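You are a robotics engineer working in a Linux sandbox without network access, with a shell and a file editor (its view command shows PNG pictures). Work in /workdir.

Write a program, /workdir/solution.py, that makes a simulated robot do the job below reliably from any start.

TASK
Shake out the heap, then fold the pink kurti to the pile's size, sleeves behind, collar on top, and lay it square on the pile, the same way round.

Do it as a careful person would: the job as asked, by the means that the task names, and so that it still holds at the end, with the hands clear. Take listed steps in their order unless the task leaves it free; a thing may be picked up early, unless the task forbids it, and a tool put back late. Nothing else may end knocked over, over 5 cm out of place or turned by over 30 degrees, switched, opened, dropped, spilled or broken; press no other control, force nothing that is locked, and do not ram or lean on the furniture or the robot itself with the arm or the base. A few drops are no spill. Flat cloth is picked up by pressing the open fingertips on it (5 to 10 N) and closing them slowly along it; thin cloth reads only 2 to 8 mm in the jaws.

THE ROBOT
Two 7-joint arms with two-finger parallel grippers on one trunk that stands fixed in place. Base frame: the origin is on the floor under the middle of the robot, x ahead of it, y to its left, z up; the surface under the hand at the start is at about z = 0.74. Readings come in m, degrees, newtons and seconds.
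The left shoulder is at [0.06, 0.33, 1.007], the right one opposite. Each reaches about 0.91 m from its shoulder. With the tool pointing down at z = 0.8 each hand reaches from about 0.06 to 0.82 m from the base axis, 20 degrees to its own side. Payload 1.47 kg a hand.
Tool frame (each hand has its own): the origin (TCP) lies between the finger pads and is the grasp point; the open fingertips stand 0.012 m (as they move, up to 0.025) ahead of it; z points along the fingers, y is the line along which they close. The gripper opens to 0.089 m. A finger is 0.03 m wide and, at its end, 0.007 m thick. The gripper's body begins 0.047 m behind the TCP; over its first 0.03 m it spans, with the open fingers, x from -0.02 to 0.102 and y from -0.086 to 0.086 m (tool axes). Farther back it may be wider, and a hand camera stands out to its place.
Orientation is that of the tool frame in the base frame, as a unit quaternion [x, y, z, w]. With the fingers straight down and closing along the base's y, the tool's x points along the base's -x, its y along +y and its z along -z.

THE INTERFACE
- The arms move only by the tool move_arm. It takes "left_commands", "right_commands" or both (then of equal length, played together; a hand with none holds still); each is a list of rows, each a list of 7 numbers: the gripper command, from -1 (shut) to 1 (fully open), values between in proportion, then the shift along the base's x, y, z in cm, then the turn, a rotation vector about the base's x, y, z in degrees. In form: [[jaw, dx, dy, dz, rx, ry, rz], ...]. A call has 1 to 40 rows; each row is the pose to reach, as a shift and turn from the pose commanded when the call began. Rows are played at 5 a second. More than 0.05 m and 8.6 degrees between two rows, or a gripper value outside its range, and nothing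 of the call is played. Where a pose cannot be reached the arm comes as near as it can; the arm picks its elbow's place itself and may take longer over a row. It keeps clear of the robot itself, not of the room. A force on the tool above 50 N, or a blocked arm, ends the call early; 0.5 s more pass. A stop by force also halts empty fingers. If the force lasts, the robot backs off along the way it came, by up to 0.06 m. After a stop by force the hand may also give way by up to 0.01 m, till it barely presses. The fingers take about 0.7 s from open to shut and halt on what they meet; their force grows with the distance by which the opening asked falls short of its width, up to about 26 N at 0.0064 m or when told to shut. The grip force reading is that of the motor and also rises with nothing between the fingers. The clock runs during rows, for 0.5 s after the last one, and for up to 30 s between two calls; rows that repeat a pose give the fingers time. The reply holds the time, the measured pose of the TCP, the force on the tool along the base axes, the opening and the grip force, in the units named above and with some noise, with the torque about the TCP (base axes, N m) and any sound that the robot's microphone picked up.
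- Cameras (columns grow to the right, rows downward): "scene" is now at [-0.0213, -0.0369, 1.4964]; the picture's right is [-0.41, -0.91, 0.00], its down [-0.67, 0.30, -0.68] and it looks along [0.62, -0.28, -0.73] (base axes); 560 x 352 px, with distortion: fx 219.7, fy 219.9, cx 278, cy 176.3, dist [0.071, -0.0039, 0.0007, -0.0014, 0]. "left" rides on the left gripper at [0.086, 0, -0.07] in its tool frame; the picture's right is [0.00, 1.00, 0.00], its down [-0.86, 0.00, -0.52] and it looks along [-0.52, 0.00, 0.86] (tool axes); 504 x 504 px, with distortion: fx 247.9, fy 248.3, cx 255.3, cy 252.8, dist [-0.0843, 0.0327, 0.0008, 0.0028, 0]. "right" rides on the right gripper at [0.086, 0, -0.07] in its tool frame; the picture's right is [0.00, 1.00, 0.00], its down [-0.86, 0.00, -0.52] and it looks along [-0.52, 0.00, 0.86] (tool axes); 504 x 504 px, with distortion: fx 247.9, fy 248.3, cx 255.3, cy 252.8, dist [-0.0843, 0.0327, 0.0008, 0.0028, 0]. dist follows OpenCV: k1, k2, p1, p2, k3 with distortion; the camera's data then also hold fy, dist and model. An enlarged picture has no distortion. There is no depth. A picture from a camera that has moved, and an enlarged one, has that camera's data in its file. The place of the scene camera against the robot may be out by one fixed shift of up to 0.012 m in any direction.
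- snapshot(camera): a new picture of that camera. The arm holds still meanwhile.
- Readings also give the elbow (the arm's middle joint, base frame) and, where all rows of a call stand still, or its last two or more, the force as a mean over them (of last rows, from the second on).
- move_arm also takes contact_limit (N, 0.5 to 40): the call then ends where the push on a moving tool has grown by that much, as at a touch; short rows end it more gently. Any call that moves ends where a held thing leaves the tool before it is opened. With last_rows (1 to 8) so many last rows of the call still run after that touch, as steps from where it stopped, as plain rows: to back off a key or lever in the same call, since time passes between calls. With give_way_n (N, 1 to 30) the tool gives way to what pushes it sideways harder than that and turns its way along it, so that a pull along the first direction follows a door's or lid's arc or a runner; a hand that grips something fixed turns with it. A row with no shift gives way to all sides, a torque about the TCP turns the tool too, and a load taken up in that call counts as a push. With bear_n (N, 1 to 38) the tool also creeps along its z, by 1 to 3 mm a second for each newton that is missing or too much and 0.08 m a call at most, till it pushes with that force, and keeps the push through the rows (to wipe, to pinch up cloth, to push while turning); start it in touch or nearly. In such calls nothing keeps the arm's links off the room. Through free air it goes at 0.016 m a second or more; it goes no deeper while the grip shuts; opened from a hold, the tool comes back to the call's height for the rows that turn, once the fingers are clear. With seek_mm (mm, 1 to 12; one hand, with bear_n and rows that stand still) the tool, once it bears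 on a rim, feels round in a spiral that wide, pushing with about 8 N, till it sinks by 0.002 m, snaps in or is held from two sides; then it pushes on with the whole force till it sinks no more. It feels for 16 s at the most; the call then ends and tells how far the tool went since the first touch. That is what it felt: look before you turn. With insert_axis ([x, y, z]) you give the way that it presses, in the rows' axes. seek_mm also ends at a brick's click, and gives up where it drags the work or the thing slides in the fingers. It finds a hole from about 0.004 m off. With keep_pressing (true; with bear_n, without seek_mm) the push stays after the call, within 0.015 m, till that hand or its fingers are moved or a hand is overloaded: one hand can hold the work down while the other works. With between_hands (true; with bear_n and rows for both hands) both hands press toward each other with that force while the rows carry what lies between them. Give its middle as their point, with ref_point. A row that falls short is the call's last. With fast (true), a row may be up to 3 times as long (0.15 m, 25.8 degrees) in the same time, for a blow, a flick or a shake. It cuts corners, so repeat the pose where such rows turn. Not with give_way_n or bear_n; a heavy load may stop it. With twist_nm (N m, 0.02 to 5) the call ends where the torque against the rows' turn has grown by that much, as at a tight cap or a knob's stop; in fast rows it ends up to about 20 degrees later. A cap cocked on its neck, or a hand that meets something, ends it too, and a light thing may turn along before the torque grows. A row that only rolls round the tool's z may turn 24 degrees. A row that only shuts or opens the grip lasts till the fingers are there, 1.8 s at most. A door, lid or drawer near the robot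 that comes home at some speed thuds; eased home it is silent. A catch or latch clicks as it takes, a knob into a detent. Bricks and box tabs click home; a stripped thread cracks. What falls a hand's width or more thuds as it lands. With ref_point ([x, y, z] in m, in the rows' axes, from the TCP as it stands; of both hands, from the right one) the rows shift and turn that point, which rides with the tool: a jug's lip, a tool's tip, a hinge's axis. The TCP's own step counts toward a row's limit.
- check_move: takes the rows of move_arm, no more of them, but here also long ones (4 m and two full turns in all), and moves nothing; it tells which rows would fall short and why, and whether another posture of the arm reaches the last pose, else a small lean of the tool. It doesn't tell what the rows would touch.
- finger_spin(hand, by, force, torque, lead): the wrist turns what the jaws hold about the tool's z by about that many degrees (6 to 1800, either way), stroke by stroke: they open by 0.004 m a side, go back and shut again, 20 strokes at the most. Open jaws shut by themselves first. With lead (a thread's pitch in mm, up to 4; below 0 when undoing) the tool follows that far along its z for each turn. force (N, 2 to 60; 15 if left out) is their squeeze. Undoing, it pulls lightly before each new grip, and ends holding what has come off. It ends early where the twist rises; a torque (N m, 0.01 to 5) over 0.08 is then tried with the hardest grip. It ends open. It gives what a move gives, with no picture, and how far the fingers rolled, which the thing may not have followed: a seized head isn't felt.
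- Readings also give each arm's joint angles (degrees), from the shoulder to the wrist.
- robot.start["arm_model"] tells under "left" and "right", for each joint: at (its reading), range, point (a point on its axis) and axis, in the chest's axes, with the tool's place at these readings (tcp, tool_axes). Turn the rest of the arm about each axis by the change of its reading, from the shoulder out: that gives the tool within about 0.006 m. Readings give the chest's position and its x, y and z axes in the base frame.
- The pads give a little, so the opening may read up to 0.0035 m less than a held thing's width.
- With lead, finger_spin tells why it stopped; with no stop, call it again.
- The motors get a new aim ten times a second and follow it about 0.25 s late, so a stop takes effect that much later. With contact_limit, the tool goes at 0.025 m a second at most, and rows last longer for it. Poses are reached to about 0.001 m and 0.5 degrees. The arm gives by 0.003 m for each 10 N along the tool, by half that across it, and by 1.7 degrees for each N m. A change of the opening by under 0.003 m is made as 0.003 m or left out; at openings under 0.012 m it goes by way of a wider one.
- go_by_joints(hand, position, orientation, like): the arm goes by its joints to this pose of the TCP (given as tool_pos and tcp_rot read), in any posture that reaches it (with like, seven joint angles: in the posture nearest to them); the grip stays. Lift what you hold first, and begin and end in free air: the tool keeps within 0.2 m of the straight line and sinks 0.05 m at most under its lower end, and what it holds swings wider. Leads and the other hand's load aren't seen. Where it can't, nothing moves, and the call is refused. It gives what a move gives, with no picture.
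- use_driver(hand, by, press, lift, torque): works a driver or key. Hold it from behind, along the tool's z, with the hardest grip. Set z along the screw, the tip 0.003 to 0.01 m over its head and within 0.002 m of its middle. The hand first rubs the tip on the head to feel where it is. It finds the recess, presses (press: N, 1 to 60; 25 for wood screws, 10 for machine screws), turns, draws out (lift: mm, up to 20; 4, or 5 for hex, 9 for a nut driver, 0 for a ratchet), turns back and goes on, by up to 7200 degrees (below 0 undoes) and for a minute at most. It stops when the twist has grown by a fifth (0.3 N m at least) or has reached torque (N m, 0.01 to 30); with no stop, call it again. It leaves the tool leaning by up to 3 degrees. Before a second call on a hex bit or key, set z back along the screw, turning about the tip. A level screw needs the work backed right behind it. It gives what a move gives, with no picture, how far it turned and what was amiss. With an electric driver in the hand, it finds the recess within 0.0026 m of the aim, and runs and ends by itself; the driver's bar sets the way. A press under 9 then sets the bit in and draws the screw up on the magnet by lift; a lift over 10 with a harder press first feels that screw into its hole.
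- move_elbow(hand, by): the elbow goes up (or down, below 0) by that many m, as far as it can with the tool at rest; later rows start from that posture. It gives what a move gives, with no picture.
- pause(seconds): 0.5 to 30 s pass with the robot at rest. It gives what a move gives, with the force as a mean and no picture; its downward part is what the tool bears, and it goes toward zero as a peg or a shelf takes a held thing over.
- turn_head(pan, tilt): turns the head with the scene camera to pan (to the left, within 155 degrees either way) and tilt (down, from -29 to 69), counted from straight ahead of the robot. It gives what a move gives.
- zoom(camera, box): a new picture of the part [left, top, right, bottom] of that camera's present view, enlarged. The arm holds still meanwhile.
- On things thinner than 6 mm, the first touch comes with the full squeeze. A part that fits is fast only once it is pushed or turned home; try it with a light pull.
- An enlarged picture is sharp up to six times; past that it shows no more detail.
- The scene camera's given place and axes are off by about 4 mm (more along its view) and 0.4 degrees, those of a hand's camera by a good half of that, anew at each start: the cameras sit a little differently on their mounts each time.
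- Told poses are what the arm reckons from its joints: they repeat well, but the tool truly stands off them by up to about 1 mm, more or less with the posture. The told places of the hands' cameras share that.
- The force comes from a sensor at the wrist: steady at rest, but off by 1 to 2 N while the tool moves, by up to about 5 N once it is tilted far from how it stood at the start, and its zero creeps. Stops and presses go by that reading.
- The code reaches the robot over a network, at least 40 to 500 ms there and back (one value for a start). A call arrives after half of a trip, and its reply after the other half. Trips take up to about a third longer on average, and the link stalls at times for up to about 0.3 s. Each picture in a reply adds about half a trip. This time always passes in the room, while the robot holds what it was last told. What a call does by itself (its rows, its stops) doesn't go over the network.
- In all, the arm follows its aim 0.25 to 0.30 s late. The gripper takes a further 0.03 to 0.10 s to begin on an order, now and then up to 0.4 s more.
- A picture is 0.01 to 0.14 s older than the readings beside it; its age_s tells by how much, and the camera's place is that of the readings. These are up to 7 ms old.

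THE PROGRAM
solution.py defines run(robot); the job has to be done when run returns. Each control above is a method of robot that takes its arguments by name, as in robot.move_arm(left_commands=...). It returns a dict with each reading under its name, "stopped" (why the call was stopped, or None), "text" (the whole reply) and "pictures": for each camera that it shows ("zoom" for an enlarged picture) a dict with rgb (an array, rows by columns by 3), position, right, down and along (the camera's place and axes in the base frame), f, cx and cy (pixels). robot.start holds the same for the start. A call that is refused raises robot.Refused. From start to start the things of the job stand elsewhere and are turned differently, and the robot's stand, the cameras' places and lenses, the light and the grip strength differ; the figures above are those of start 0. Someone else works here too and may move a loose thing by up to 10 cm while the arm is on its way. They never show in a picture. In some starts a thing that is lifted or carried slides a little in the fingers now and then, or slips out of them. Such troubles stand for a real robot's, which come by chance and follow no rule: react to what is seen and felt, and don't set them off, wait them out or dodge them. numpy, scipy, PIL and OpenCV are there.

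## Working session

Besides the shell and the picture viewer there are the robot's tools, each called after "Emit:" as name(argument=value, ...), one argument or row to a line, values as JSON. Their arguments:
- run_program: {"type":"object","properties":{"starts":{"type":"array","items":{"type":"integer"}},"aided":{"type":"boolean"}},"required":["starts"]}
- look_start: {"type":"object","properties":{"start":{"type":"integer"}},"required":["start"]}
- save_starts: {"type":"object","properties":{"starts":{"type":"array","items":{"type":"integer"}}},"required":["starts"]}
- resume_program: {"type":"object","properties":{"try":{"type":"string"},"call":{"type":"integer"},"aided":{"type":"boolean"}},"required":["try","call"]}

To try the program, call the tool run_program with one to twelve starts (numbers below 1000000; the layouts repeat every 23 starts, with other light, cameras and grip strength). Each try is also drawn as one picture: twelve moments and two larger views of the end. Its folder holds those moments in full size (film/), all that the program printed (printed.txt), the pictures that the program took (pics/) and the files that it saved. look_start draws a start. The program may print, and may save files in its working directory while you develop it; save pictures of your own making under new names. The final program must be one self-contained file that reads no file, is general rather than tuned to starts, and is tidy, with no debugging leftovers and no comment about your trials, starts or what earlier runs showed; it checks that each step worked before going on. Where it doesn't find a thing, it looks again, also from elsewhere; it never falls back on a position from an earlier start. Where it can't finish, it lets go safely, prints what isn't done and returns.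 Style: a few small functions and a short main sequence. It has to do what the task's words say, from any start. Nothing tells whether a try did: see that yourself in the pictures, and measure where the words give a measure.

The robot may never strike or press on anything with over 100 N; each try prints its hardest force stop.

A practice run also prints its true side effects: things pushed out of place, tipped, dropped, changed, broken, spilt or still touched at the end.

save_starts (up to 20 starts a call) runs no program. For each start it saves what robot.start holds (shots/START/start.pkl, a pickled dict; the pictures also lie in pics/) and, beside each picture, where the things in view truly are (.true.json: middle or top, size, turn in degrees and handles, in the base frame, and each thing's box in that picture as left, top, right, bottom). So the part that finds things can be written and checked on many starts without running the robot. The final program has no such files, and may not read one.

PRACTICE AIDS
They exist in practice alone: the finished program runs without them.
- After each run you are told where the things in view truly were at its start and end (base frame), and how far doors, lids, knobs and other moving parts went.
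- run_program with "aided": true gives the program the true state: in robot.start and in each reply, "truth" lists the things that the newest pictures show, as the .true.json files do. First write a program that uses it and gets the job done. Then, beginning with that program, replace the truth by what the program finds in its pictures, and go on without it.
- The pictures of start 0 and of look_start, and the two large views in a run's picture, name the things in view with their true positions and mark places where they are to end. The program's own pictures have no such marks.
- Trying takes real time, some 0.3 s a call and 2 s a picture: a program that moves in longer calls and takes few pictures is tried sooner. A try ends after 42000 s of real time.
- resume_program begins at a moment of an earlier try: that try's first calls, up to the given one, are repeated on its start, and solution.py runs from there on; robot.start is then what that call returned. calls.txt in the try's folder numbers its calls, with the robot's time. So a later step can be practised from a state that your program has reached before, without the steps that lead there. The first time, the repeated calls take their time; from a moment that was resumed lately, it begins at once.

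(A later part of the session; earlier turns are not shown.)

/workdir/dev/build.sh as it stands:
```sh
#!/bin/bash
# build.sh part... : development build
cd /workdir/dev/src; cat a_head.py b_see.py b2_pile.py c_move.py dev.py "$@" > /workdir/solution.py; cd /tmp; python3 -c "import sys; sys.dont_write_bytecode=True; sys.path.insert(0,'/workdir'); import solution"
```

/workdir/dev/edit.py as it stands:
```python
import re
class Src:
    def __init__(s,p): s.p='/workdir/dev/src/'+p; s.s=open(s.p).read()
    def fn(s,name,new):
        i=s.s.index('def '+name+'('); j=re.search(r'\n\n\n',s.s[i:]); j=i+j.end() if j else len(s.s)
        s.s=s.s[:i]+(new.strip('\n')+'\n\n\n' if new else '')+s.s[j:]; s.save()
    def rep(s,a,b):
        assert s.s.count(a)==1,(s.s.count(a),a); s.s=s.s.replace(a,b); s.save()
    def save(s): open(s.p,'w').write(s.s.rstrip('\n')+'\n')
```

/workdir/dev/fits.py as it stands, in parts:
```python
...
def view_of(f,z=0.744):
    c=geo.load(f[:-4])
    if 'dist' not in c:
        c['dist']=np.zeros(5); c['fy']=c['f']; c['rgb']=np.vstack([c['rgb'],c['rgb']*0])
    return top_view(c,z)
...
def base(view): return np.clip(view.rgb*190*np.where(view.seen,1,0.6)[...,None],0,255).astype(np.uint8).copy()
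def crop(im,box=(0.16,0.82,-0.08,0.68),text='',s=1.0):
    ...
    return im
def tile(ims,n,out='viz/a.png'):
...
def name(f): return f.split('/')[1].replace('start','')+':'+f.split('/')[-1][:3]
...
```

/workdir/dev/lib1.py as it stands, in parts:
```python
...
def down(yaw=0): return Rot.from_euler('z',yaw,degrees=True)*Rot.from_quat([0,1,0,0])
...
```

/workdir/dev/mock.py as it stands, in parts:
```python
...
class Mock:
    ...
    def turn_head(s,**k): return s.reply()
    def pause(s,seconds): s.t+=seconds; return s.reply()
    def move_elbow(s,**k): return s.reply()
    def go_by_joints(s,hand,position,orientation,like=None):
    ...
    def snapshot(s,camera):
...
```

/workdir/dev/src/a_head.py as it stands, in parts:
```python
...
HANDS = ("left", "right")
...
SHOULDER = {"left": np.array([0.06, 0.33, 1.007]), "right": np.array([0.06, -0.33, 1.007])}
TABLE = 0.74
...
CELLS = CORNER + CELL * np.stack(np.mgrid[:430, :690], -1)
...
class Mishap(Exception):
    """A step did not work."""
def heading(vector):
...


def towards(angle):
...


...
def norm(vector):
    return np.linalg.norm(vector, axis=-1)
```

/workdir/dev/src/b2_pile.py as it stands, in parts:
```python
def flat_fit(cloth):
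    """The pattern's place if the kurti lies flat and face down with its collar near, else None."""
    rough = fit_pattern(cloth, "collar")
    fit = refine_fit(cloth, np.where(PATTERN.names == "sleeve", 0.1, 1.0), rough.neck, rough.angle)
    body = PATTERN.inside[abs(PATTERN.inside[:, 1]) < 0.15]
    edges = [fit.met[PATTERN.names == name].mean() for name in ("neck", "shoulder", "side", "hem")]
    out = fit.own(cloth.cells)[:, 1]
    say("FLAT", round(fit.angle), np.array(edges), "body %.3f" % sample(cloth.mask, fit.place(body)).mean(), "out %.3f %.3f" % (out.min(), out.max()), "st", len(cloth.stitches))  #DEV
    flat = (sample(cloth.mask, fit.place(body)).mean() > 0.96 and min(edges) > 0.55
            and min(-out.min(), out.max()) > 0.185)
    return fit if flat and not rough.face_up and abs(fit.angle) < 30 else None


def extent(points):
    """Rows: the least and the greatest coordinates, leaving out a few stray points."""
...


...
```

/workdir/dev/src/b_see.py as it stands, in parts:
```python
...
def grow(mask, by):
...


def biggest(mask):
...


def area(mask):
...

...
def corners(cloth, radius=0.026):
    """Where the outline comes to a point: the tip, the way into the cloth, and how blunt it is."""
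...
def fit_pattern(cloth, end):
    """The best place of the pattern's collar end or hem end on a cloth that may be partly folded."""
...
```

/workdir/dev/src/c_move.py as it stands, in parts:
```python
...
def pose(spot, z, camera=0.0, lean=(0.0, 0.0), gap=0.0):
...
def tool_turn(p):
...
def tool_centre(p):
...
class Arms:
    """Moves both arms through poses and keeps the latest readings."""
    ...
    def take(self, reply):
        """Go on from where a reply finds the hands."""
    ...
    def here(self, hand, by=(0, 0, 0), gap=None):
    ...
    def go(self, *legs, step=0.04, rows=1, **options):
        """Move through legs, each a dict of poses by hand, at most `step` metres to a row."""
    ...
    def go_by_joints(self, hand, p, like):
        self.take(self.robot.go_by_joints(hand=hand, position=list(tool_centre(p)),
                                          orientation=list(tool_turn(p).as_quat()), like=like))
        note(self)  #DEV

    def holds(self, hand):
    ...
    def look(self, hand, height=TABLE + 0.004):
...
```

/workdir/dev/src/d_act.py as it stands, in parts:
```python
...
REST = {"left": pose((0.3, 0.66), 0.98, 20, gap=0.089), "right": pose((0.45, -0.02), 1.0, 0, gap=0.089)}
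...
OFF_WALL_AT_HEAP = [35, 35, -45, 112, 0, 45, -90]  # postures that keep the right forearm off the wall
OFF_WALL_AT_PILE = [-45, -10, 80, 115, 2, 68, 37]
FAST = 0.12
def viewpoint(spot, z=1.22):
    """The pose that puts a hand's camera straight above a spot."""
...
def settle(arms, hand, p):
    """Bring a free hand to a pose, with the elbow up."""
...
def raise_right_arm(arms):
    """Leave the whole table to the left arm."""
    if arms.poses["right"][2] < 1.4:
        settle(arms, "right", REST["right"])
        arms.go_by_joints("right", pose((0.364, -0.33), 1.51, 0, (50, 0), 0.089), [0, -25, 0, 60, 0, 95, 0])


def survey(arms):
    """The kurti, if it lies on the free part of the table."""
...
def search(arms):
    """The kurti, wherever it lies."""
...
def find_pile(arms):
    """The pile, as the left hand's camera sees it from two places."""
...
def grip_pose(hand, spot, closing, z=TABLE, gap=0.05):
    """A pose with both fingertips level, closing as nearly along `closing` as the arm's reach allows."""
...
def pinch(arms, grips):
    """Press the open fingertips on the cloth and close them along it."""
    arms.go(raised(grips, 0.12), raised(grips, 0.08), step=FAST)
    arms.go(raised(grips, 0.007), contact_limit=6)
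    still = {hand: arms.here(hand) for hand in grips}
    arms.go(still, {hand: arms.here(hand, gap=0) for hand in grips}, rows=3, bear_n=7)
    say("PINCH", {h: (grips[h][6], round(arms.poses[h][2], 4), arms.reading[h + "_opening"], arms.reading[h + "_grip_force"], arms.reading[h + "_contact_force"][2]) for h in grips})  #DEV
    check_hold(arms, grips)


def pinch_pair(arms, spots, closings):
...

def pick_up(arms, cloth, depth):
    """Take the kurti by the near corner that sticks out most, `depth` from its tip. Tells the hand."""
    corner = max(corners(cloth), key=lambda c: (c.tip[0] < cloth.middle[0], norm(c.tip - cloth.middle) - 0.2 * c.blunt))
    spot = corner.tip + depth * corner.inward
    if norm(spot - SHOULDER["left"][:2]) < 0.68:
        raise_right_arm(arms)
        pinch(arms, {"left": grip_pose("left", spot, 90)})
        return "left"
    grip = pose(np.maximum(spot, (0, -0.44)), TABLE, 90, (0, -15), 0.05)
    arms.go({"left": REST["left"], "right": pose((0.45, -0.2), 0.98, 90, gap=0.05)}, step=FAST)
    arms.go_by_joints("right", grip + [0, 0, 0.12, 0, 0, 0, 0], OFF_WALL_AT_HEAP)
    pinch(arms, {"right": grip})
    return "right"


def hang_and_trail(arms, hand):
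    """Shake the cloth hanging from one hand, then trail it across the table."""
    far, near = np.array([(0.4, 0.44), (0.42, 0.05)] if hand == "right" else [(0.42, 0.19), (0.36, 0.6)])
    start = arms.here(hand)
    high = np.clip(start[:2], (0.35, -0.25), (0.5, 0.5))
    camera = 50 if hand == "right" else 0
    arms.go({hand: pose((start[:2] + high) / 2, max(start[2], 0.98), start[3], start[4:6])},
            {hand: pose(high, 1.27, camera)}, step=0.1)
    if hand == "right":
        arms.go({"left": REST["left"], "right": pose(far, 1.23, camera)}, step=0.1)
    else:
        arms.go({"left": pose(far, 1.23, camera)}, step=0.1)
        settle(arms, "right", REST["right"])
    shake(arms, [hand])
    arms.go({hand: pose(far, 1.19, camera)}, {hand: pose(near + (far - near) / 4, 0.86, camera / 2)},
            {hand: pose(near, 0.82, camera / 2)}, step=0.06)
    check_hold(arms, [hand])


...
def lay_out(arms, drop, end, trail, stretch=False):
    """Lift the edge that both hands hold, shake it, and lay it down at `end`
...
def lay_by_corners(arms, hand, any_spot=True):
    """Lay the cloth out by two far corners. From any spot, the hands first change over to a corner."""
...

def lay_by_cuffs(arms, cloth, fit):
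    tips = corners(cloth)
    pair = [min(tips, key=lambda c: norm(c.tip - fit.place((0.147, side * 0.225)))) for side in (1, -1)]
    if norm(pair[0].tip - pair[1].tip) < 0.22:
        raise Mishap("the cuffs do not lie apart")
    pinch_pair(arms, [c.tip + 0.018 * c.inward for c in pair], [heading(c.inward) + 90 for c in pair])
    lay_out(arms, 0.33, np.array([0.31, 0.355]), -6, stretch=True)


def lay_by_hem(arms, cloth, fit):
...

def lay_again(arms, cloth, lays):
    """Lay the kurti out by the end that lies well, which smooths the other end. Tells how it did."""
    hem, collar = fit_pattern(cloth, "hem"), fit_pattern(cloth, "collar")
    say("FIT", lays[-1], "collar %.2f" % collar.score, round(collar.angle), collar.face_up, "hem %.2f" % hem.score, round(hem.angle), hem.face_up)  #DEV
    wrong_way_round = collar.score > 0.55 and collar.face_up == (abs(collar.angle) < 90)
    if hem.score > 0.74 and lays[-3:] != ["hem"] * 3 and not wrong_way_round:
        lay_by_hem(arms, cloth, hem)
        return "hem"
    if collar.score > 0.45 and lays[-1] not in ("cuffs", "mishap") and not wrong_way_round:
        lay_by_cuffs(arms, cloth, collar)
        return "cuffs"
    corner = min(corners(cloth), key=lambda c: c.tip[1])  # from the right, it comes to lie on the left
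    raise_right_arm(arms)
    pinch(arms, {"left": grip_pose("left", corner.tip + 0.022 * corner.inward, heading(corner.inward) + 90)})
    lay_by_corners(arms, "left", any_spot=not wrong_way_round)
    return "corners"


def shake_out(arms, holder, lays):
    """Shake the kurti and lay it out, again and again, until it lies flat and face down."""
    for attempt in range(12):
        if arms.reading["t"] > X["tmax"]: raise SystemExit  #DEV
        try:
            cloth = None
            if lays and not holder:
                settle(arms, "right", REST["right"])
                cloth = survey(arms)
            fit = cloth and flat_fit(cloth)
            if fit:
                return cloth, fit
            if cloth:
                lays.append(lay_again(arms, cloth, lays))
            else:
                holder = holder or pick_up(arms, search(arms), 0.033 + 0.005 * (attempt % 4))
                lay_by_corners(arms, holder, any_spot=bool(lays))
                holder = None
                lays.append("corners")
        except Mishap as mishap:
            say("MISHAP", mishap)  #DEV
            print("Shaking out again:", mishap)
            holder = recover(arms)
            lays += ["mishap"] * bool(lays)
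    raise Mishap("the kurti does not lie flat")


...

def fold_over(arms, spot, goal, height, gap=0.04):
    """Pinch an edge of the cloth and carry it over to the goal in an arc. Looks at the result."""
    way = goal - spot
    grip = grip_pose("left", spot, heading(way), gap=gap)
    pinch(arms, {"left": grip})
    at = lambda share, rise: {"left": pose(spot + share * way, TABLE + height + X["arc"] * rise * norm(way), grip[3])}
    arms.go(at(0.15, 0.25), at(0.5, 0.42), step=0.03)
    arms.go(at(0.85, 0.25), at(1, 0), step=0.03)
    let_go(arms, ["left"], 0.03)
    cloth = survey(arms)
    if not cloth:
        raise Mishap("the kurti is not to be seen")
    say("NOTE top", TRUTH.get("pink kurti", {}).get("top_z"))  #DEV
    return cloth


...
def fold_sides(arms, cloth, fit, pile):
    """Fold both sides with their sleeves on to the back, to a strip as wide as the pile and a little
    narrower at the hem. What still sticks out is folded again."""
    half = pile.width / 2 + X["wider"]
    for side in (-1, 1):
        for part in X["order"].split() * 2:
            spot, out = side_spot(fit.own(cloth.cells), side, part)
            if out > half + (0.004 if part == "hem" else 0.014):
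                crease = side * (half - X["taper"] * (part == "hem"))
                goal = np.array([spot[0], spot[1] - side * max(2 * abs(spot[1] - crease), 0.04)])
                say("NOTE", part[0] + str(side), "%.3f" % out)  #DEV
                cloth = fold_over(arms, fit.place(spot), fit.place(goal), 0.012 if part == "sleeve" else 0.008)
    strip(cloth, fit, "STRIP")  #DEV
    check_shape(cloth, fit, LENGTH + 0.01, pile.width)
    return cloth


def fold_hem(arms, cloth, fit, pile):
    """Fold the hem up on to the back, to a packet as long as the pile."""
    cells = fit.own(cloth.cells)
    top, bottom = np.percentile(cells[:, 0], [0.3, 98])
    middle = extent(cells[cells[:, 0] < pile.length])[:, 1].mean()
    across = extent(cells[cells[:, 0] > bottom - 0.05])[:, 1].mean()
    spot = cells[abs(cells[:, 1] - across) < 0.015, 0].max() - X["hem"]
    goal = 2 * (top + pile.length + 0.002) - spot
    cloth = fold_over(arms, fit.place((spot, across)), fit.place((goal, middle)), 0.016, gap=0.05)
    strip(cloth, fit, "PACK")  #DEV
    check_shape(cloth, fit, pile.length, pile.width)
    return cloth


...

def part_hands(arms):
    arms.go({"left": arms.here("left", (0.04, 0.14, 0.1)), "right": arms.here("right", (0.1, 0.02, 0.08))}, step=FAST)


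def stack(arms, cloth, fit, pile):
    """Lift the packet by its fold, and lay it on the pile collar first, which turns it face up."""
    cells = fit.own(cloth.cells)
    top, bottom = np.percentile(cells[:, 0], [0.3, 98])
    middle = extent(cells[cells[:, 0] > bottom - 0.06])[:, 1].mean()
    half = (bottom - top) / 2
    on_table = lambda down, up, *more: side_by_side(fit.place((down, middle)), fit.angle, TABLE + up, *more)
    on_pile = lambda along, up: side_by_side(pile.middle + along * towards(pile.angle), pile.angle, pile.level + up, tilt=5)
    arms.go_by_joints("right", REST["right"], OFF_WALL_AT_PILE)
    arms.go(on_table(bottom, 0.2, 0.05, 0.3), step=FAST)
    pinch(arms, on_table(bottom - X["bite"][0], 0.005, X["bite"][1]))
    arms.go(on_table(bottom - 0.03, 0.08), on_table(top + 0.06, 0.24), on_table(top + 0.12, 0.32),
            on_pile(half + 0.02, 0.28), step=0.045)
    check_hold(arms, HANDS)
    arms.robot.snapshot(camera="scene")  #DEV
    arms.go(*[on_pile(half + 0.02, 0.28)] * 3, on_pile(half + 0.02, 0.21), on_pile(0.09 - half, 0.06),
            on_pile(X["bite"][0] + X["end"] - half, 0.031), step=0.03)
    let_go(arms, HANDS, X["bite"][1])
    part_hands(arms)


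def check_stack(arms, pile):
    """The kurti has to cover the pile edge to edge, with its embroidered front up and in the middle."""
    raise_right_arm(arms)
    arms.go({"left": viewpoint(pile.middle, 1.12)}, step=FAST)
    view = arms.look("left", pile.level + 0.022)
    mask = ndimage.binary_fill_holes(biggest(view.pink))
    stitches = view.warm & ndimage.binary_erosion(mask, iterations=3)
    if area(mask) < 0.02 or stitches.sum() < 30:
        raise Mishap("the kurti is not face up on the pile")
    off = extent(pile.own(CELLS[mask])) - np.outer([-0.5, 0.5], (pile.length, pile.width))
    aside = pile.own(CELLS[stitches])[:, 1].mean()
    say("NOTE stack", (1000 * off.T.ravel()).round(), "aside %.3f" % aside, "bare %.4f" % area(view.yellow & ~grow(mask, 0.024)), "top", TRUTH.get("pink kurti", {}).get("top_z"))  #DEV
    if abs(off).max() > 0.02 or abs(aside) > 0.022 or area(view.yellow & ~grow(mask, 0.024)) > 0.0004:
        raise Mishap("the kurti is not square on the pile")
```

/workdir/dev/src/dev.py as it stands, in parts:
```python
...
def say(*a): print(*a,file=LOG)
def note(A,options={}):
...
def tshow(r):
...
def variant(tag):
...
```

View /workdir/viz/a.png

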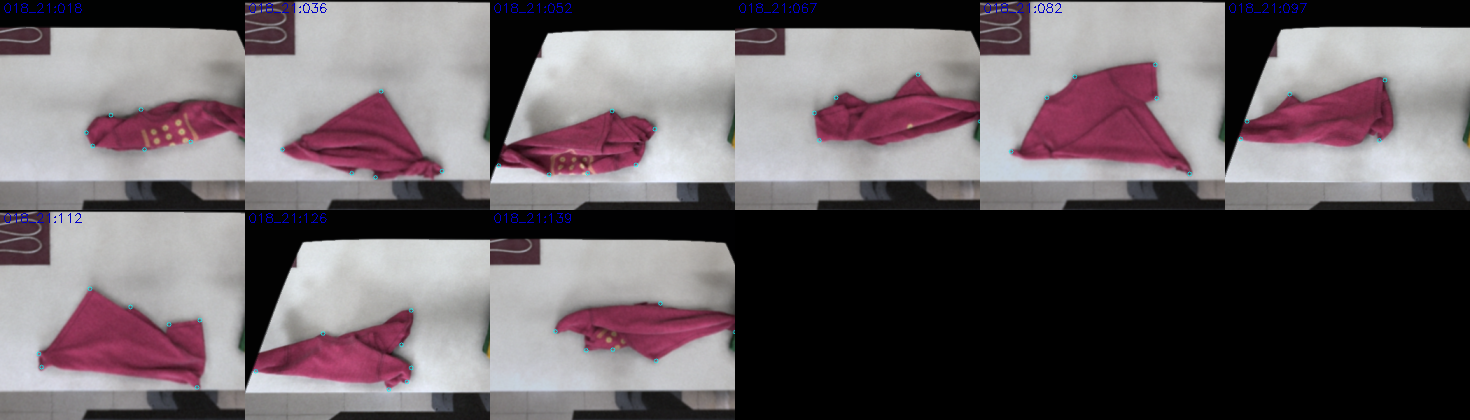

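```bash
cd /workdir; python3 - <<'E'
import sys; sys.path.insert(0,'/workdir/dev')
from edit import Src
c=Src('c_move.py')
c.rep('''        self.take(self.robot.go_by_joints(hand=hand, position=list(tool_centre(p)),
                                          orientation=list(tool_turn(p).as_quat()), like=like))
        note(self)  #DEV
''','''        goal = dict(hand=hand, position=list(tool_centre(p)), orientation=list(tool_turn(p).as_quat()), like=like)
        try:
            self.take(self.robot.go_by_joints(**goal))
        except self.robot.Refused:  # no way from here: try from the goal itself
            say("NOTE refused")  #DEV
            self.go({hand: p}, step=0.1)
            self.take(self.robot.go_by_joints(**goal))
        note(self)  #DEV
''')
b=Src('b2_pile.py'); b.rep('> 0.185)','> 0.176)')
d=Src('d_act.py')
d.fn('recover','''
def part_hands(arms):
    arms.go({"left": arms.here("left", (0.04, 0.14, 0.1)), "right": arms.here("right", (0.1, 0.02, 0.08))}, step=FAST)


def recover(arms):
    """After a mishap: lift the hands and open them, but for one that still holds. Tells which."""
    holder = next((hand for hand in HANDS if arms.holds(hand)), None)
    opened = {hand: arms.here(hand, gap=0 if hand == holder else 0.05) for hand in HANDS}
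    arms.go(opened, opened, {hand: pose(p[:2], max(p[2], 0.9), p[3], p[4:6], p[6]) for hand, p in opened.items()})
    if norm(arms.poses["left"][:3] - arms.poses["right"][:3]) < 0.22:
        part_hands(arms)
    if holder != "left":
        arms.go({"left": REST["left"]}, step=FAST)
    return holder
''')
i=d.s.rindex('def part_hands'); j=d.s.index('def stack'); d.s=d.s[:i]+d.s[j:]; d.save()
d.rep('''    spot = corner.tip + depth * corner.inward
''','''    spot = corner.tip + depth * corner.inward
    if area((cloth.view.yellow | cloth.view.green) & grow(cloth.mask, 0.01)) > 0.0002 and norm(spot - SHOULDER["left"][:2]) < 0.68:
        spot = CELLS.reshape(-1, 2)[np.argmax(ndimage.distance_transform_edt(cloth.mask))]  # clear of the pile's edge
''')
d.rep('np.clip(start[:2], (0.35, -0.25), (0.5, 0.5))','np.clip(start[:2], (0.44, -0.25), (0.5, 0.5))')
d.fn('lay_by_cuffs','''
def lay_by_tips(arms, tips):
    if norm(tips[0].tip - tips[1].tip) < 0.2:
        raise Mishap("no two corners lie far enough apart")
    pinch_pair(arms, [c.tip + 0.018 * c.inward for c in tips], [heading(c.inward) + 90 for c in tips])
    lay_out(arms, 0.33, np.array([0.31, 0.355]), -6, stretch=True)
''')
d.fn('lay_again','''
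def lay_again(arms, cloth, lays):
    """Lay the kurti out by the end that lies well, which smooths the other end. Tells how it did."""
    hem, collar, tips = fit_pattern(cloth, "hem"), fit_pattern(cloth, "collar"), corners(cloth)
    say("FIT", lays[-1], "collar %.2f" % collar.score, round(collar.angle), collar.face_up, "hem %.2f" % hem.score, round(hem.angle), hem.face_up)  #DEV
    cuffs = [min(tips, key=lambda c: norm(c.tip - collar.place((0.147, side * 0.225)))) for side in (1, -1)]
    wrong_way_round = collar.score > 0.55 and collar.face_up == (abs(collar.angle) < 90)
    if not wrong_way_round:
        if hem.score > 0.74 and lays[-3:] != ["hem"] * 3:
            lay_by_hem(arms, cloth, hem)
            return "hem"
        if collar.score > 0.45 and lays[-1] not in ("cuffs", "mishap"):
            lay_by_tips(arms, cuffs)
            return "cuffs"
        if lays[-1] == "corners":  # laid by a diagonal, it is a triangle with a third corner for its apex
            apex = max(tips, key=lambda c: c.tip @ towards(-6))
            lay_by_tips(arms, [apex, max(tips, key=lambda c: norm(c.tip - apex.tip))])
            return "apex"
    corner = min(cuffs if collar.score > 0.55 else tips, key=lambda c: c.tip[1])  # it comes to lie on the left
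    raise_right_arm(arms)
    pinch(arms, {"left": grip_pose("left", corner.tip + 0.022 * corner.inward, heading(corner.inward) + 90)})
    lay_by_corners(arms, "left", any_spot=collar.score < 0.55)
    return "corners"
''')
d.fn('shake_out','''
def shake_out(arms, holder, lays):
    """Shake the kurti and lay it out, again and again, until it lies flat and face down."""
    while arms.reading["t"] < X["tmax"]:
        cloth = None
        if lays and not holder:
            settle(arms, "right", REST["right"])
            cloth = survey(arms)
        fit = cloth and flat_fit(cloth)
        if fit:
            return cloth, fit
        if cloth:
            lays.append(lay_again(arms, cloth, lays))
        else:
            lay_by_corners(arms, holder or pick_up(arms, search(arms)), any_spot=bool(lays))
            holder = None
            lays.append("corners")
    raise Mishap("the kurti does not lie flat")
''')
d.rep('''def pick_up(arms, cloth, depth):
    """Take the kurti by the near corner that sticks out most, `depth` from its tip. Tells the hand."""''','''def pick_up(arms, cloth):
    """Take the kurti by the near corner that sticks out most. Tells the hand."""''')
d.rep('corner.tip + depth * corner.inward','corner.tip + np.random.uniform(0.03, 0.038) * corner.inward')
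d.rep('''def fold_over(arms, spot, goal, height, gap=0.04):''','''def fold_over(arms, spot, goal, height, gap=0.04, scoop=0):''')
d.rep('''    pinch(arms, {"left": grip})
    at = lambda share''','''    grip[4:6] += scoop * way / norm(way)
    pinch(arms, {"left": grip})
    at = lambda share''')
d.rep('0.016, gap=0.05)','0.016, gap=X["hem"][1], scoop=X["hem"][2])')
d.rep('.max() - X["hem"]','.max() - X["hem"][0]')
d.rep('0.012 if part == "sleeve" else 0.008)','0.012 if part == "sleeve" else 0.008, X["sgap"] if part == "sleeve" else 0.04)')
d.rep('''    arms.go_by_joints("right", REST["right"], OFF_WALL_AT_PILE)
''','''    settle(arms, "right", REST["right"])
    arms.go_by_joints("right", REST["right"], OFF_WALL_AT_PILE)
''')
d.rep('- half, 0.031), step','- half, X["high"]), step')
d.rep('''rows=3, bear_n=7)''','''rows=3, bear_n=7)''')
d.fn('check_stack','''
def check_stack(arms, pile):
    """The kurti has to cover the pile edge to edge, with its embroidered front up and in the middle."""
    raise_right_arm(arms)
    arms.go({"left": viewpoint(pile.middle, 1.12)}, step=FAST)
    view = arms.look("left", pile.level + 0.022)
    mask = ndimage.binary_fill_holes(biggest(view.pink))
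    stitches = view.warm & ndimage.binary_erosion(mask, iterations=3)
    side_view(arms, pile)  #DEV
    if area(mask) < 0.02 or stitches.sum() < 30:
        raise Mishap("the kurti is not face up on the pile")
    off = extent(pile.own(CELLS[mask])) - np.outer([-0.5, 0.5], (pile.length, pile.width))
    aside = pile.own(CELLS[stitches])[:, 1].mean()
    say("NOTE stack", (1000 * off.T.ravel()).round(), "aside %.3f" % aside, "st", stitches.sum(), "fill %.2f" % (area(mask) / np.ptp(extent(pile.own(CELLS[mask])), axis=0).prod()), "bare %.4f" % area(view.yellow & ~grow(mask, 0.024)), "top", TRUTH.get("pink kurti", {}).get("top_z"))  #DEV
    if abs(off).max() > 0.02 or abs(aside) > 0.022 or area(view.yellow & ~grow(mask, 0.024)) > 0.0004:
        raise Mishap("the kurti is not square on the pile")
''')
E
cat >> dev/src/dev.py <<'E'
def side_view(A,pile):
    A.go({'left':pose(pile.middle+(0,0.2),0.9,90,(0,-25),0.089)},step=0.12)
    c=A.robot.snapshot(camera='left')['pictures']['left']; d=np.append(pile.middle,0.8)-c['position']; z=d@c['along']
    u,v=c['cx']+c['f']*(d@c['right'])/z,c['cy']+c['f']*(d@c['down'])/z
    try: A.robot.zoom(camera='left',box=[int(u-130),int(max(v-80,0)),int(u+130),int(v+90)])
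    except Exception as e: say('zoom',e)
E
cat > dev/src/e19.py <<'E'


def run(robot):
    v=variant('e19'); arms=Arms(robot); tshow(robot.start); robot.turn_head(pan=0,tilt=50)
    X.update(inset=0.012,back=0.04,touch=0.02,order=['hem sleeve','sleeve hem'][v//2%2],arc=1,sgap=[0.04,0.03][v%2],
             wider=0.005,taper=0.018,hem=[(0.02,0.05,9),(0.02,0.05,16),(0.03,0.05,6)][v%3],bite=[(0.014,0.05),(0.01,0.04)][(v+v//4)%2],end=0.003,high=0.04,tol=0.035,tmax=230); say('X',X)
    lays=[]
    for attempt in range(12):
        try:
            cloth,fit=shake_out(arms,recover(arms) if attempt else None,lays)
            pile=find_pile(arms)
            cloth=fold_hem(arms,fold_sides(arms,cloth,fit,pile),fit,pile)
            pile=find_pile(arms)
            stack(arms,cloth,fit,pile)
            check_stack(arms,pile)
            say('NOTE DONE'); return
        except (Mishap,robot.Refused) as e:
            say('MISHAP',e); lays+=['mishap']*bool(lays)
            if arms.reading['t']>X['tmax']: return
        except Exception: say('CRASH',traceback.format_exc()); return
E
sed -i "s/    def pause(s,seconds)/    def zoom(s,**k): return {}\n    def pause(s,seconds)/" dev/mock.py
dev/build.sh d_act.py e19.py; python3 dev/mock.py 0 7 | cut -c1-150 | awk '!/^(WALL|REACH)/ || n++<5' | grep -v "^FLAT\|^PILE\|^NOTE" | head -40; rm -rf /tmp/var/e19_*
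```

```text
FIT corners collar 0.41 139 False hem 0.72 -31 False
FIT apex collar 0.33 1 False hem 0.98 -6 False
MISHAP the kurti is not face up on the pile
MISHAP the kurti is not face up on the pile
FIT corners collar 0.41 139 False hem 0.72 -31 False
FIT apex collar 0.33 1 False hem 0.98 -6 False
MISHAP the kurti is not face up on the pile
MISHAP the kurti is not face up on the pile
variant 0 t 318
variant 7 t 319
```

```bash
cd /workdir; python3 - <<'E'
import sys; sys.path.insert(0,'/workdir/dev')
from edit import Src
d=Src('d_act.py')
d.fn('pick_up','''
def pick_up(arms, cloth):
    """Take the kurti by its middle with the left hand, or where that does not reach, by the near
    corner that sticks out most with the right one. Tells the hand."""
    inmost = CELLS.reshape(-1, 2)[np.argmax(ndimage.distance_transform_edt(cloth.mask))]
    if norm(inmost - SHOULDER["left"][:2]) < 0.68:
        raise_right_arm(arms)
        pinch(arms, {"left": grip_pose("left", inmost, 90)})
        return "left"
    corner = max(corners(cloth), key=lambda c: (c.tip[0] < cloth.middle[0], norm(c.tip - cloth.middle) - 0.2 * c.blunt))
    spot = corner.tip + np.random.uniform(0.03, 0.038) * corner.inward
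    grip = pose(np.maximum(spot, (0, -0.44)), TABLE, 90, (0, -15), 0.05)
    arms.go({"left": REST["left"], "right": pose((0.45, -0.2), 0.98, 90, gap=0.05)}, step=FAST)
    arms.go_by_joints("right", grip + [0, 0, 0.12, 0, 0, 0, 0], OFF_WALL_AT_HEAP)
    pinch(arms, {"right": grip})
    return "right"
''')
d.rep('''            lay_by_corners(arms, holder or pick_up(arms, search(arms)), any_spot=bool(lays))
''','''            holder = holder or pick_up(arms, search(arms))
            lay_by_corners(arms, holder, any_spot=bool(lays) or holder == "left")
''')
E
dev/build.sh d_act.py e19.py; python3 dev/mock.py 1 | cut -c1-150 | awk '!/^(WALL|REACH)/ || n++<5' | grep -v "^FLAT\|^PILE\|^NOTE" | head; rm -rf /tmp/var/e19_*
```

```text
FIT corners collar 0.41 139 False hem 0.72 -31 False
FIT apex collar 0.33 1 False hem 0.98 -6 False
MISHAP the kurti is not face up on the pile
MISHAP the kurti is not face up on the pile
WALL [ 0.42 -0.22  1.03] [-0.04 -0.35  1.29] [ 0.29 -0.24  1.24] [ 15. -31.   5. 140.  -3.  55. -33.] pick_up
variant 1 t 319
```

Emit:
run_program(
  starts=[7,8,9,21,1,2,3,6,11,12,16,17],
  aided=true,
)

```text
start 7: the program ran to its end; ended at 235 s after 108 calls; force stops 0; side effects: none; picture: runs/019_start7/film.png
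truly, at the start (base frame, m): pink kurti middle [0.648, -0.333, 0.772], its own corners (two of the hem, then the upper outer ends) [[0.666, -0.256, 0.741], [0.653, -0.328, 0.741], [0.54, -0.354, 0.741], [0.737, -0.302, 0.741]], the middle of its top edge [0.603, -0.408, 0.745], 20% lying open; folded yellow kurti middle [0.425, -0.099, 0.771], turned -61.0 degrees; folded green kurti middle [0.431, -0.094, 0.75], turned -64.0 degrees
truly, at the end (base frame, m): pink kurti middle [0.406, -0.109, 0.797], its own corners (two of the hem, then the upper outer ends) [[0.44, -0.033, 0.788], [0.506, -0.125, 0.789], [0.472, -0.129, 0.802], [0.367, -0.067, 0.791]], the middle of its top edge [0.51, -0.045, 0.783], 27% lying open; folded yellow kurti middle [0.425, -0.099, 0.771], turned -61.0 degrees; folded green kurti middle [0.431, -0.094, 0.75], turned -64.0 degrees

start 8: the program ran to its end; ended at 246 s after 108 calls; force stops 0; side effects: none; picture: runs/019_start8/film.png
truly, at the start (base frame, m): pink kurti middle [0.656, -0.368, 0.772], its own corners (two of the hem, then the upper outer ends) [[0.662, -0.289, 0.741], [0.66, -0.362, 0.741], [0.552, -0.404, 0.741], [0.739, -0.323, 0.741]], the middle of its top edge [0.623, -0.448, 0.745], 21% lying open; folded yellow kurti middle [0.449, -0.1, 0.771], turned -62.0 degrees; folded green kurti middle [0.456, -0.096, 0.75], turned -65.0 degrees
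truly, at the end (base frame, m): pink kurti middle [0.451, -0.105, 0.794], its own corners (two of the hem, then the upper outer ends) [[0.446, 0.017, 0.742], [0.536, -0.146, 0.786], [0.487, -0.103, 0.794], [0.455, 0.019, 0.79]], the middle of its top edge [0.568, -0.066, 0.773], 33% lying open; folded yellow kurti middle [0.449, -0.1, 0.771], turned -62.0 degrees; folded green kurti middle [0.456, -0.096, 0.75], turned -65.0 degrees

start 9: the program ran to its end; ended at 239 s after 107 calls; force stops 0; side effects: none; picture: runs/019_start9/film.png
truly, at the start (base frame, m): pink kurti middle [0.659, -0.269, 0.772], its own corners (two of the hem, then the upper outer ends) [[0.669, -0.191, 0.741], [0.663, -0.263, 0.741], [0.553, -0.3, 0.741], [0.745, -0.23, 0.741]], the middle of its top edge [0.621, -0.348, 0.745], 21% lying open; folded yellow kurti middle [0.389, -0.096, 0.771], turned -91.0 degrees; folded green kurti middle [0.399, -0.095, 0.75], turned -94.0 degrees
truly, at the end (base frame, m): pink kurti middle [0.37, -0.089, 0.795], its own corners (two of the hem, then the upper outer ends) [[0.442, -0.016, 0.784], [0.344, -0.093, 0.801], [0.43, -0.134, 0.789], [0.43, -0.043, 0.782]], the middle of its top edge [0.509, -0.088, 0.772], 31% lying open; folded yellow kurti middle [0.389, -0.096, 0.771], turned -91.0 degrees; folded green kurti middle [0.399, -0.095, 0.75], turned -94.0 degrees

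start 21: the program ran to its end; ended at 279 s after 123 calls; force stops 0; side effects: none; picture: runs/019_start21/film.png
truly, at the start (base frame, m): pink kurti middle [0.699, -0.352, 0.772], its own corners (two of the hem, then the upper outer ends) [[0.706, -0.273, 0.741], [0.703, -0.346, 0.741], [0.594, -0.386, 0.741], [0.783, -0.31, 0.741]], the middle of its top edge [0.664, -0.432, 0.745], 20% lying open; folded yellow kurti middle [0.433, -0.093, 0.771], turned -104.0 degrees; folded green kurti middle [0.442, -0.094, 0.75], turned -107.0 degrees
truly, at the end (base frame, m): pink kurti middle [0.42, -0.085, 0.794], its own corners (two of the hem, then the upper outer ends) [[0.503, -0.047, 0.788], [0.433, -0.21, 0.742], [0.479, -0.11, 0.788], [0.474, -0.031, 0.801]], the middle of its top edge [0.549, -0.11, 0.781], 31% lying open; folded yellow kurti middle [0.433, -0.093, 0.771], turned -104.0 degrees; folded green kurti middle [0.442, -0.094, 0.75], turned -107.0 degrees

start 1: the program ran to its end; ended at 243 s after 107 calls; force stops 0; side effects: none; picture: runs/019_start1/film.png
truly, at the start (base frame, m): pink kurti middle [0.675, -0.288, 0.772], its own corners (two of the hem, then the upper outer ends) [[0.676, -0.208, 0.741], [0.679, -0.281, 0.741], [0.573, -0.33, 0.741], [0.756, -0.238, 0.741]], the middle of its top edge [0.646, -0.37, 0.745], 21% lying open; folded yellow kurti middle [0.378, -0.136, 0.771], turned -80.0 degrees; folded green kurti middle [0.39, -0.124, 0.75], turned -83.0 degrees
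truly, at the end (base frame, m): pink kurti middle [0.361, -0.144, 0.799], its own corners (two of the hem, then the upper outer ends) [[0.43, -0.069, 0.788], [0.446, -0.176, 0.785], [0.378, -0.18, 0.799], [0.385, -0.079, 0.798]], the middle of its top edge [0.483, -0.131, 0.783], 27% lying open; folded yellow kurti middle [0.378, -0.136, 0.771], turned -80.0 degrees; folded green kurti middle [0.39, -0.124, 0.75], turned -83.0 degrees

start 2: the program ran to its end; ended at 271 s after 107 calls; force stops 0; side effects: none; picture: runs/019_start2/film.png
truly, at the start (base frame, m): pink kurti middle [0.681, -0.305, 0.772], its own corners (two of the hem, then the upper outer ends) [[0.673, -0.226, 0.741], [0.685, -0.298, 0.741], [0.585, -0.358, 0.741], [0.756, -0.246, 0.741]], the middle of its top edge [0.662, -0.389, 0.745], 21% lying open; folded yellow kurti middle [0.401, -0.092, 0.771], turned -89.0 degrees; folded green kurti middle [0.412, -0.088, 0.75], turned -92.0 degrees
truly, at the end (base frame, m): pink kurti middle [0.378, -0.099, 0.796], its own corners (two of the hem, then the upper outer ends) [[0.423, 0.003, 0.785], [0.451, -0.147, 0.793], [0.462, -0.183, 0.782], [0.416, -0.049, 0.796]], the middle of its top edge [0.508, -0.095, 0.783], 31% lying open; folded yellow kurti middle [0.401, -0.092, 0.771], turned -89.0 degrees; folded green kurti middle [0.412, -0.088, 0.75], turned -92.0 degrees

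start 3: the program ran to its end; ended at 316 s after 131 calls; force stops 0; side effects: none; picture: runs/019_start3/film.png
truly, at the start (base frame, m): pink kurti middle [0.674, -0.287, 0.772], its own corners (two of the hem, then the upper outer ends) [[0.678, -0.207, 0.741], [0.678, -0.28, 0.741], [0.571, -0.325, 0.741], [0.756, -0.24, 0.741]], the middle of its top edge [0.642, -0.368, 0.745], 21% lying open; folded yellow kurti middle [0.398, -0.107, 0.771], turned -93.0 degrees; folded green kurti middle [0.408, -0.106, 0.75], turned -95.0 degrees
truly, at the end (base frame, m): pink kurti middle [0.38, -0.113, 0.799], its own corners (two of the hem, then the upper outer ends) [[0.459, -0.028, 0.786], [0.42, -0.156, 0.795], [0.424, -0.18, 0.783], [0.409, -0.05, 0.799]], the middle of its top edge [0.504, -0.108, 0.784], 29% lying open; folded yellow kurti middle [0.398, -0.107, 0.771], turned -93.0 degrees; folded green kurti middle [0.408, -0.106, 0.75], turned -95.0 degrees

start 6: the program ran to its end; ended at 282 s after 119 calls; force stops 0; side effects: none; picture: runs/019_start6/film.png
truly, at the start (base frame, m): pink kurti middle [0.667, -0.291, 0.772], its own corners (two of the hem, then the upper outer ends) [[0.641, -0.216, 0.741], [0.668, -0.284, 0.741], [0.586, -0.366, 0.741], [0.726, -0.217, 0.741]], the middle of its top edge [0.668, -0.378, 0.745], 21% lying open; folded yellow kurti middle [0.463, -0.099, 0.771], turned -91.0 degrees; folded green kurti middle [0.473, -0.097, 0.75], turned -94.0 degrees
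truly, at the end (base frame, m): pink kurti middle [0.447, -0.103, 0.797], its own corners (two of the hem, then the upper outer ends) [[0.525, -0.04, 0.791], [0.503, -0.14, 0.796], [0.492, -0.167, 0.796], [0.471, -0.044, 0.791]], the middle of its top edge [0.572, -0.083, 0.783], 29% lying open; folded yellow kurti middle [0.463, -0.099, 0.771], turned -91.0 degrees; folded green kurti middle [0.473, -0.097, 0.75], turned -94.0 degrees

start 11: the program ran to its end; ended at 277 s after 119 calls; force stops 0; side effects: none; picture: runs/019_start11/film.png
truly, at the start (base frame, m): pink kurti middle [0.686, -0.285, 0.772], its own corners (two of the hem, then the upper outer ends) [[0.654, -0.212, 0.741], [0.687, -0.277, 0.741], [0.61, -0.365, 0.741], [0.739, -0.206, 0.741]], the middle of its top edge [0.693, -0.371, 0.745], 21% lying open; folded yellow kurti middle [0.399, -0.14, 0.771], turned -100.0 degrees; folded green kurti middle [0.409, -0.143, 0.75], turned -102.0 degrees
truly, at the end (base frame, m): pink kurti middle [0.378, -0.142, 0.797], its own corners (two of the hem, then the upper outer ends) [[0.425, -0.106, 0.799], [0.434, -0.215, 0.791], [0.417, -0.189, 0.796], [0.431, -0.093, 0.798]], the middle of its top edge [0.51, -0.155, 0.783], 29% lying open; folded yellow kurti middle [0.399, -0.14, 0.771], turned -100.0 degrees; folded green kurti middle [0.409, -0.143, 0.75], turned -102.0 degrees

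start 12: the program ran to its end; ended at 245 s after 107 calls; force stops 0; side effects: none; picture: runs/019_start12/film.png
truly, at the start (base frame, m): pink kurti middle [0.563, -0.361, 0.772], its own corners (two of the hem, then the upper outer ends) [[0.567, -0.282, 0.741], [0.567, -0.355, 0.741], [0.459, -0.399, 0.741], [0.646, -0.315, 0.741]], the middle of its top edge [0.531, -0.442, 0.745], 20% lying open; folded yellow kurti middle [0.417, -0.139, 0.771], turned -77.0 degrees; folded green kurti middle [0.427, -0.127, 0.75], turned -79.0 degrees
truly, at the end (base frame, m): pink kurti middle [0.39, -0.152, 0.797], its own corners (two of the hem, then the upper outer ends) [[0.46, -0.069, 0.787], [0.481, -0.189, 0.789], [0.428, -0.191, 0.799], [0.372, -0.083, 0.796]], the middle of its top edge [0.505, -0.115, 0.783], 28% lying open; folded yellow kurti middle [0.417, -0.139, 0.771], turned -77.0 degrees; folded green kurti middle [0.427, -0.127, 0.75], turned -79.0 degrees

start 16: the program ran to its end; ended at 304 s after 132 calls; force stops 0; side effects: none; picture: runs/019_start16/film.png
truly, at the start (base frame, m): pink kurti middle [0.659, -0.266, 0.772], its own corners (two of the hem, then the upper outer ends) [[0.67, -0.187, 0.741], [0.663, -0.26, 0.741], [0.552, -0.295, 0.741], [0.745, -0.227, 0.741]], the middle of its top edge [0.619, -0.343, 0.745], 21% lying open; folded yellow kurti middle [0.409, -0.062, 0.771], turned -114.0 degrees; folded green kurti middle [0.419, -0.058, 0.75], turned -116.0 degrees
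truly, at the end (base frame, m): pink kurti middle [0.398, -0.061, 0.797], its own corners (two of the hem, then the upper outer ends) [[0.487, -0.045, 0.791], [0.433, -0.143, 0.792], [0.399, -0.138, 0.805], [0.444, -0.023, 0.797]], the middle of its top edge [0.505, -0.113, 0.783], 28% lying open; folded yellow kurti middle [0.409, -0.062, 0.771], turned -114.0 degrees; folded green kurti middle [0.419, -0.058, 0.75], turned -116.0 degrees

start 17: the program ran to its end; ended at 272 s after 107 calls; force stops 0; side effects: none; picture: runs/019_start17/film.png
truly, at the start (base frame, m): pink kurti middle [0.661, -0.354, 0.772], its own corners (two of the hem, then the upper outer ends) [[0.676, -0.276, 0.741], [0.666, -0.348, 0.741], [0.554, -0.378, 0.741], [0.749, -0.319, 0.741]], the middle of its top edge [0.619, -0.43, 0.745], 21% lying open; folded yellow kurti middle [0.39, -0.119, 0.771], turned -108.0 degrees; folded green kurti middle [0.399, -0.117, 0.75], turned -110.0 degrees
truly, at the end (base frame, m): pink kurti middle [0.362, -0.111, 0.797], its own corners (two of the hem, then the upper outer ends) [[0.435, -0.109, 0.794], [0.426, -0.164, 0.785], [0.384, -0.164, 0.801], [0.418, -0.069, 0.8]], the middle of its top edge [0.48, -0.155, 0.783], 27% lying open; folded yellow kurti middle [0.39, -0.119, 0.771], turned -108.0 degrees; folded green kurti middle [0.399, -0.117, 0.75], turned -110.0 degrees
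```

```bash
cd /workdir; cat > dev/b.sh <<'E'
#!/bin/bash
python3 /workdir/dev/brief.py "$@" | sed -E -e 's/PILE.*true \([^)]*\)//' -e 's/,tol:[0-9.]+,tmax:[0-9]+//' -e 's/STRIP .* shape/STRIP/' -e 's/PACK .* shape/PACK/' -e 's/ +/ /g' -e 's/\b0\.([0-9])/.\1/g' | tr -d '\n' | sed -e 's/start\([0-9]\)/\nS\1/g'; echo
E
chmod +x dev/b.sh; dev/b.sh 019 | sed -e 's/inset:.012,back:.04,touch:.02,//' -e 's/arc:1,//' -e 's/wider:.005,taper:.018,//' -e 's/,end:.003,high:.04//'
```

```text
S1 2351s order:hemsleeve,sgap:.03,hem:(.03,.05,6),bite:(.014,.05) P40 P44 w.416  [corners c0.40 -158 U h0.94 -8 U] P44/40 w.242  flat -6 [77 88 83 80] b0.998 o-.193 .191  h-1 .156 P52* z771 s-1 .183 P40 z777 h1 .153 P52* z776 s1 .182 P36 z776  STRIP [.438 .191] fill .88 P64 z791  PACK [.218 .188] fill .88  P68/76 stack [ -8. 3. -10. 2.] aside -.004 st 731 fill .86 bare .0000 top .826 DONE
S2 2619s order:hemsleeve,sgap:.03,hem:(.02,.05,16),bite:(.01,.04) P78* P52 w.412  [corners c0.40 -160 U h0.93 -8 U] P70*/67* w.233  flat -7 [86 95 68 80] b0.990 o-.192 .193  h-1 .146 P48* z769 s-1 .187 P33 z775 h1 .147 P48* z775 s1 .186 P37 z779  STRIP [.431 .19 ] fill .87 P41 z798  PACK [.234 .191] fill .85  P78/48 stack [-21. 6. -24. 8.] aside -.004 st 914 fill .85 bare .0000 top .824 <the kurti is not square on the pile>
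S3 3079s order:hemsleeve,sgap:.03,hem:(.02,.05,9),bite:(.01,.04) P32 P41 w.403  [corners c-.10 -18 U h0.23 162 d] P56*/41 w.419  [apex c0.82 -171 U h0.52 -22 d] P32/64* w.479  [cuffs c0.30 84 d h0.94 -2 U] P43/48 w.240  flat -6 [88 97 78 85] b0.997 o-.187 .184  h-1 .153 P60* z77 s-1 .177 P36 z782 h1 .145 P60* z781 s1 .175 P48 z781  STRIP [.427 .183] fill .89 P52 z798  PACK [.21 .187] fill .89  P71/80 stack [ -7. 8. -17. 7.] aside -.009 st 883 fill .88 bare .0000 top .826 DONE
S6 2984s order:hemsleeve,sgap:.04,hem:(.02,.05,9),bite:(.014,.05) P61* P80* w.400  [corners c0.95 138 U h0.56 -179 U] P35/67* w.453  [cuffs c0.29 141 U h0.95 -10 U] P64*/35 w.242  flat -6 [85 95 87 89] b1.000 o-.201 .193  h-1 .156 P45* z768 s-1 .182 P38* z782 h1 .147 P45* z783 s1 .183 P45* z783  STRIP [.429 .189] fill .87 P51 z794  PACK [.218 .182] fill .88  P70/67 stack [-11. 10. -9. 0.] aside .003 st 876 fill .93 bare .0000 top .823 DONE
S7 2303s order:sleevehem,sgap:.03,hem:(.03,.05,6),bite:(.01,.04) P65* P46 w.428  [corners c0.39 -159 U h0.93 -9 U] P34/72* w.245  flat -5 [84 91 79 86] b0.999 o-.194 .195  s-1 .194 P42 z776 h-1 .155 P49* z782 s1 .193 P49 z78 h1 .148 P46* z78  STRIP [.436 .178] fill .93 P65 z784  PACK [.216 .179] fill .91  P84/84 stack [-15. 3. -4. 1.] aside .000 st 407 fill .84 bare .0000 top .825 DONE
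S8 2473s order:hemsleeve,sgap:.04,hem:(.02,.05,16),bite:(.01,.04) P66* P38 w.422  [corners c0.44 -156 U h0.93 -4 U] P38/56* w.234  flat -6 [81 86 92 84] b1.000 o-.203 .183  h-1 .157 P46 z768 s-1 .185 P46 z777 h1 .147 P46* z777 s1 .173 P53* z778  STRIP [.436 .175] fill .91 P35 z804  PACK [.223 .177] fill .89  P32/73 stack [ -2. 17. -26. 18.] aside -.024 st 869 fill .84 bare .0000 top .827 <the kurti is not square on the pile>
S9 2474s order:sleevehem,sgap:.03,hem:(.02,.05,16),bite:(.014,.05) P36 P43 w.424  [corners c0.35 139 U h0.95 -11 U] P72*/65* w.243  flat -5 [89 96 88 92] b1.000 o-.195 .197  s-1 .195 P36 z777 h-1 .160 P53* z779 s1 .195 P41* z779 h1 .149 P48* z778  STRIP [.429 .179] fill .92 P65* z796  PACK [.235 .191] fill .87  P67*/89 stack [-19. 15. -5. 11.] aside .007 st 923 fill .87 bare .0000 top .828 DONE
S11 2879s order:sleevehem,sgap:.04,hem:(.02,.05,16),bite:(.014,.05) P65* P40 w.434  [corners c0.92 134 U h0.60 176 d] P36/76* w.450  [cuffs c0.25 178 d h0.96 -10 U] P40/67* w.239  flat -5 [88 97 76 90] b0.999 o-.196 .184  s-1 .196 P43 z778 h-1 .152 P40* z778 s1 .179 P40 z783 h1 .143 P36 z786  STRIP [.433 .174] fill .90 P79* z786  PACK [.225 .187] fill .87  P79/84 stack [-13. 10. -16. -4.] aside -.006 st 941 fill .88 bare .0000 top .822 DONE
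S12 2502s order:hemsleeve,sgap:.04,hem:(.03,.05,6),bite:(.014,.05) P72* P72* w.411  [corners c0.41 -160 U h0.94 -8 U] P72*/48* w.240  flat -6 [76 85 87 75] b1.000 o-.196 .185  h-1 .156 P35 z772 s-1 .186 P45 z776 h1 .149 P40 z776 s1 .175 P51* z776  STRIP [.435 .185] fill .88 P51* z794  PACK [.219 .178] fill .89  P80/80 stack [-19. -4. -15. -2.] aside -.008 st 808 fill .88 bare .0000 top .825 DONE
S16 3175s order:sleevehem,sgap:.03,hem:(.02,.05,9),bite:(.01,.04) P64* P60* w.423  [corners c0.33 -146 U h0.59 25 d] P41/52* w.316  [apex c0.57 -130 U h0.54 178 U] P69*/36 w.460  [cuffs c0.38 -153 U h0.96 -1 U] P71*/69* w.241  flat -5 [89 95 84 86] b0.998 o-.182 .188  s-1 .182 P43 z784 h-1 .144 P43 z779 s1 .180 P36 z779 h1 .147 P48* z775  STRIP [.431 .179] fill .90 P64 z794  PACK [.218 .178] fill .91  P80/80 stack [ -3. 5. -12. 0.] aside -.003 st 853 fill .91 bare .0000 top .823 DONE
S17 2858s order:sleevehem,sgap:.04,hem:(.03,.05,6),bite:(.014,.05) P68* P68* w.415  [corners c0.37 -160 U h0.92 -9 U] P39/75* w.237  flat -5 [87 94 82 85] b1.000 o-.203 .181  s-1 .203 P47* z78 h-1 .158 P44* z781 s1 .172 P60* z788 h1 .145 P47* z79  STRIP [.432 .173] fill .91 P81* z792  PACK [.217 .174] fill .91  P91/83 stack [-23. -4. -3. -3.] aside -.005 st 909 fill .89 bare .0000 top .82 <the kurti is not square on the pile>
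S21 2888s order:sleevehem,sgap:.04,hem:(.02,.05,9),bite:(.01,.04) P40 P65* w.440 <the cloth is not in the fingers> P65* w.431  [corners c0.34 -161 U h0.94 -9 U] P40/65* w.234  flat -5 [80 82 85 79] b0.999 o-.204 .183  s-1 .204 P59* z773 h-1 .158 P43 z777 s1 .176 P53* z781 h1 .147 P47* z782  STRIP [.438 .182] fill .90 P37 z788  PACK [.225 .198] fill .82  P68/84* stack [-12. 19. -23. 4.] aside .004 st 937 fill .84 bare .0000 top .823 <the kurti is not square on the pile>
```

```bash
cd /workdir; ls runs/019_start1/pics | tail -8; cat > dev/ends.py <<'E'
import sys,glob,re; sys.path.insert(0,'/workdir/dev')
from fits import *
ims=[]; only=[int(a) for a in sys.argv[2:]]
num=lambda f:int(f.split('/')[-1].split('_')[0])
for d in sorted(glob.glob(f'runs/{sys.argv[1]}_*'),key=lambda d:int(re.search(r'start(\d+)',d).group(1))):
    if only and int(re.search(r'start(\d+)',d).group(1)) not in only: continue
    sc=sorted(glob.glob(d+'/pics/*scene.png'),key=num)
    if len(sc)<2: continue
    k=num(sc[-1]); fs=sorted(glob.glob(d+'/pics/*left.png'),key=num); before=[f for f in fs if num(f)<k]; after=[f for f in fs if num(f)>k]
    a=crop(base(view_of(before[-4])),(0.22,0.74,0.2,0.47),text=name(before[-4]),s=0.95); b=crop(base(view_of(before[-3])),(0.24,0.54,0.2,0.47),s=0.95)
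    w=a.shape[1]
    c=cv2.resize(cv2.imread(sc[-1])[100:230,245:375,::-1],(w,w)); e=cv2.resize(cv2.imread(after[0])[75:275,155:355,::-1],(w,w),interpolation=cv2.INTER_AREA) if after else c*0
    ims.append(np.vstack([a,b,c,e]))
tile(ims,len(ims))
E
python3 dev/ends.py 019; python3 - <<'E'
import cv2,glob,numpy as np,re
ims=[]
for d in sorted(glob.glob('runs/019_*'),key=lambda d:int(re.search(r'start(\d+)',d).group(1))):
    f=sorted(glob.glob(d+'/pics/*zoom.png'))[-1]; im=cv2.resize(cv2.imread(f),(390,255),interpolation=cv2.INTER_AREA); cv2.putText(im,d[14:],(4,16),0,0.6,(255,0,0),2); ims.append(im)
cv2.imwrite('viz/b.png',np.vstack([np.hstack(ims[i:i+4]) for i in (0,4,8)]))
E
```

```text
125_scene.json
125_scene.png
133_left.json
133_left.png
135_left.json
135_left.png
136_zoom.json
136_zoom.png
```

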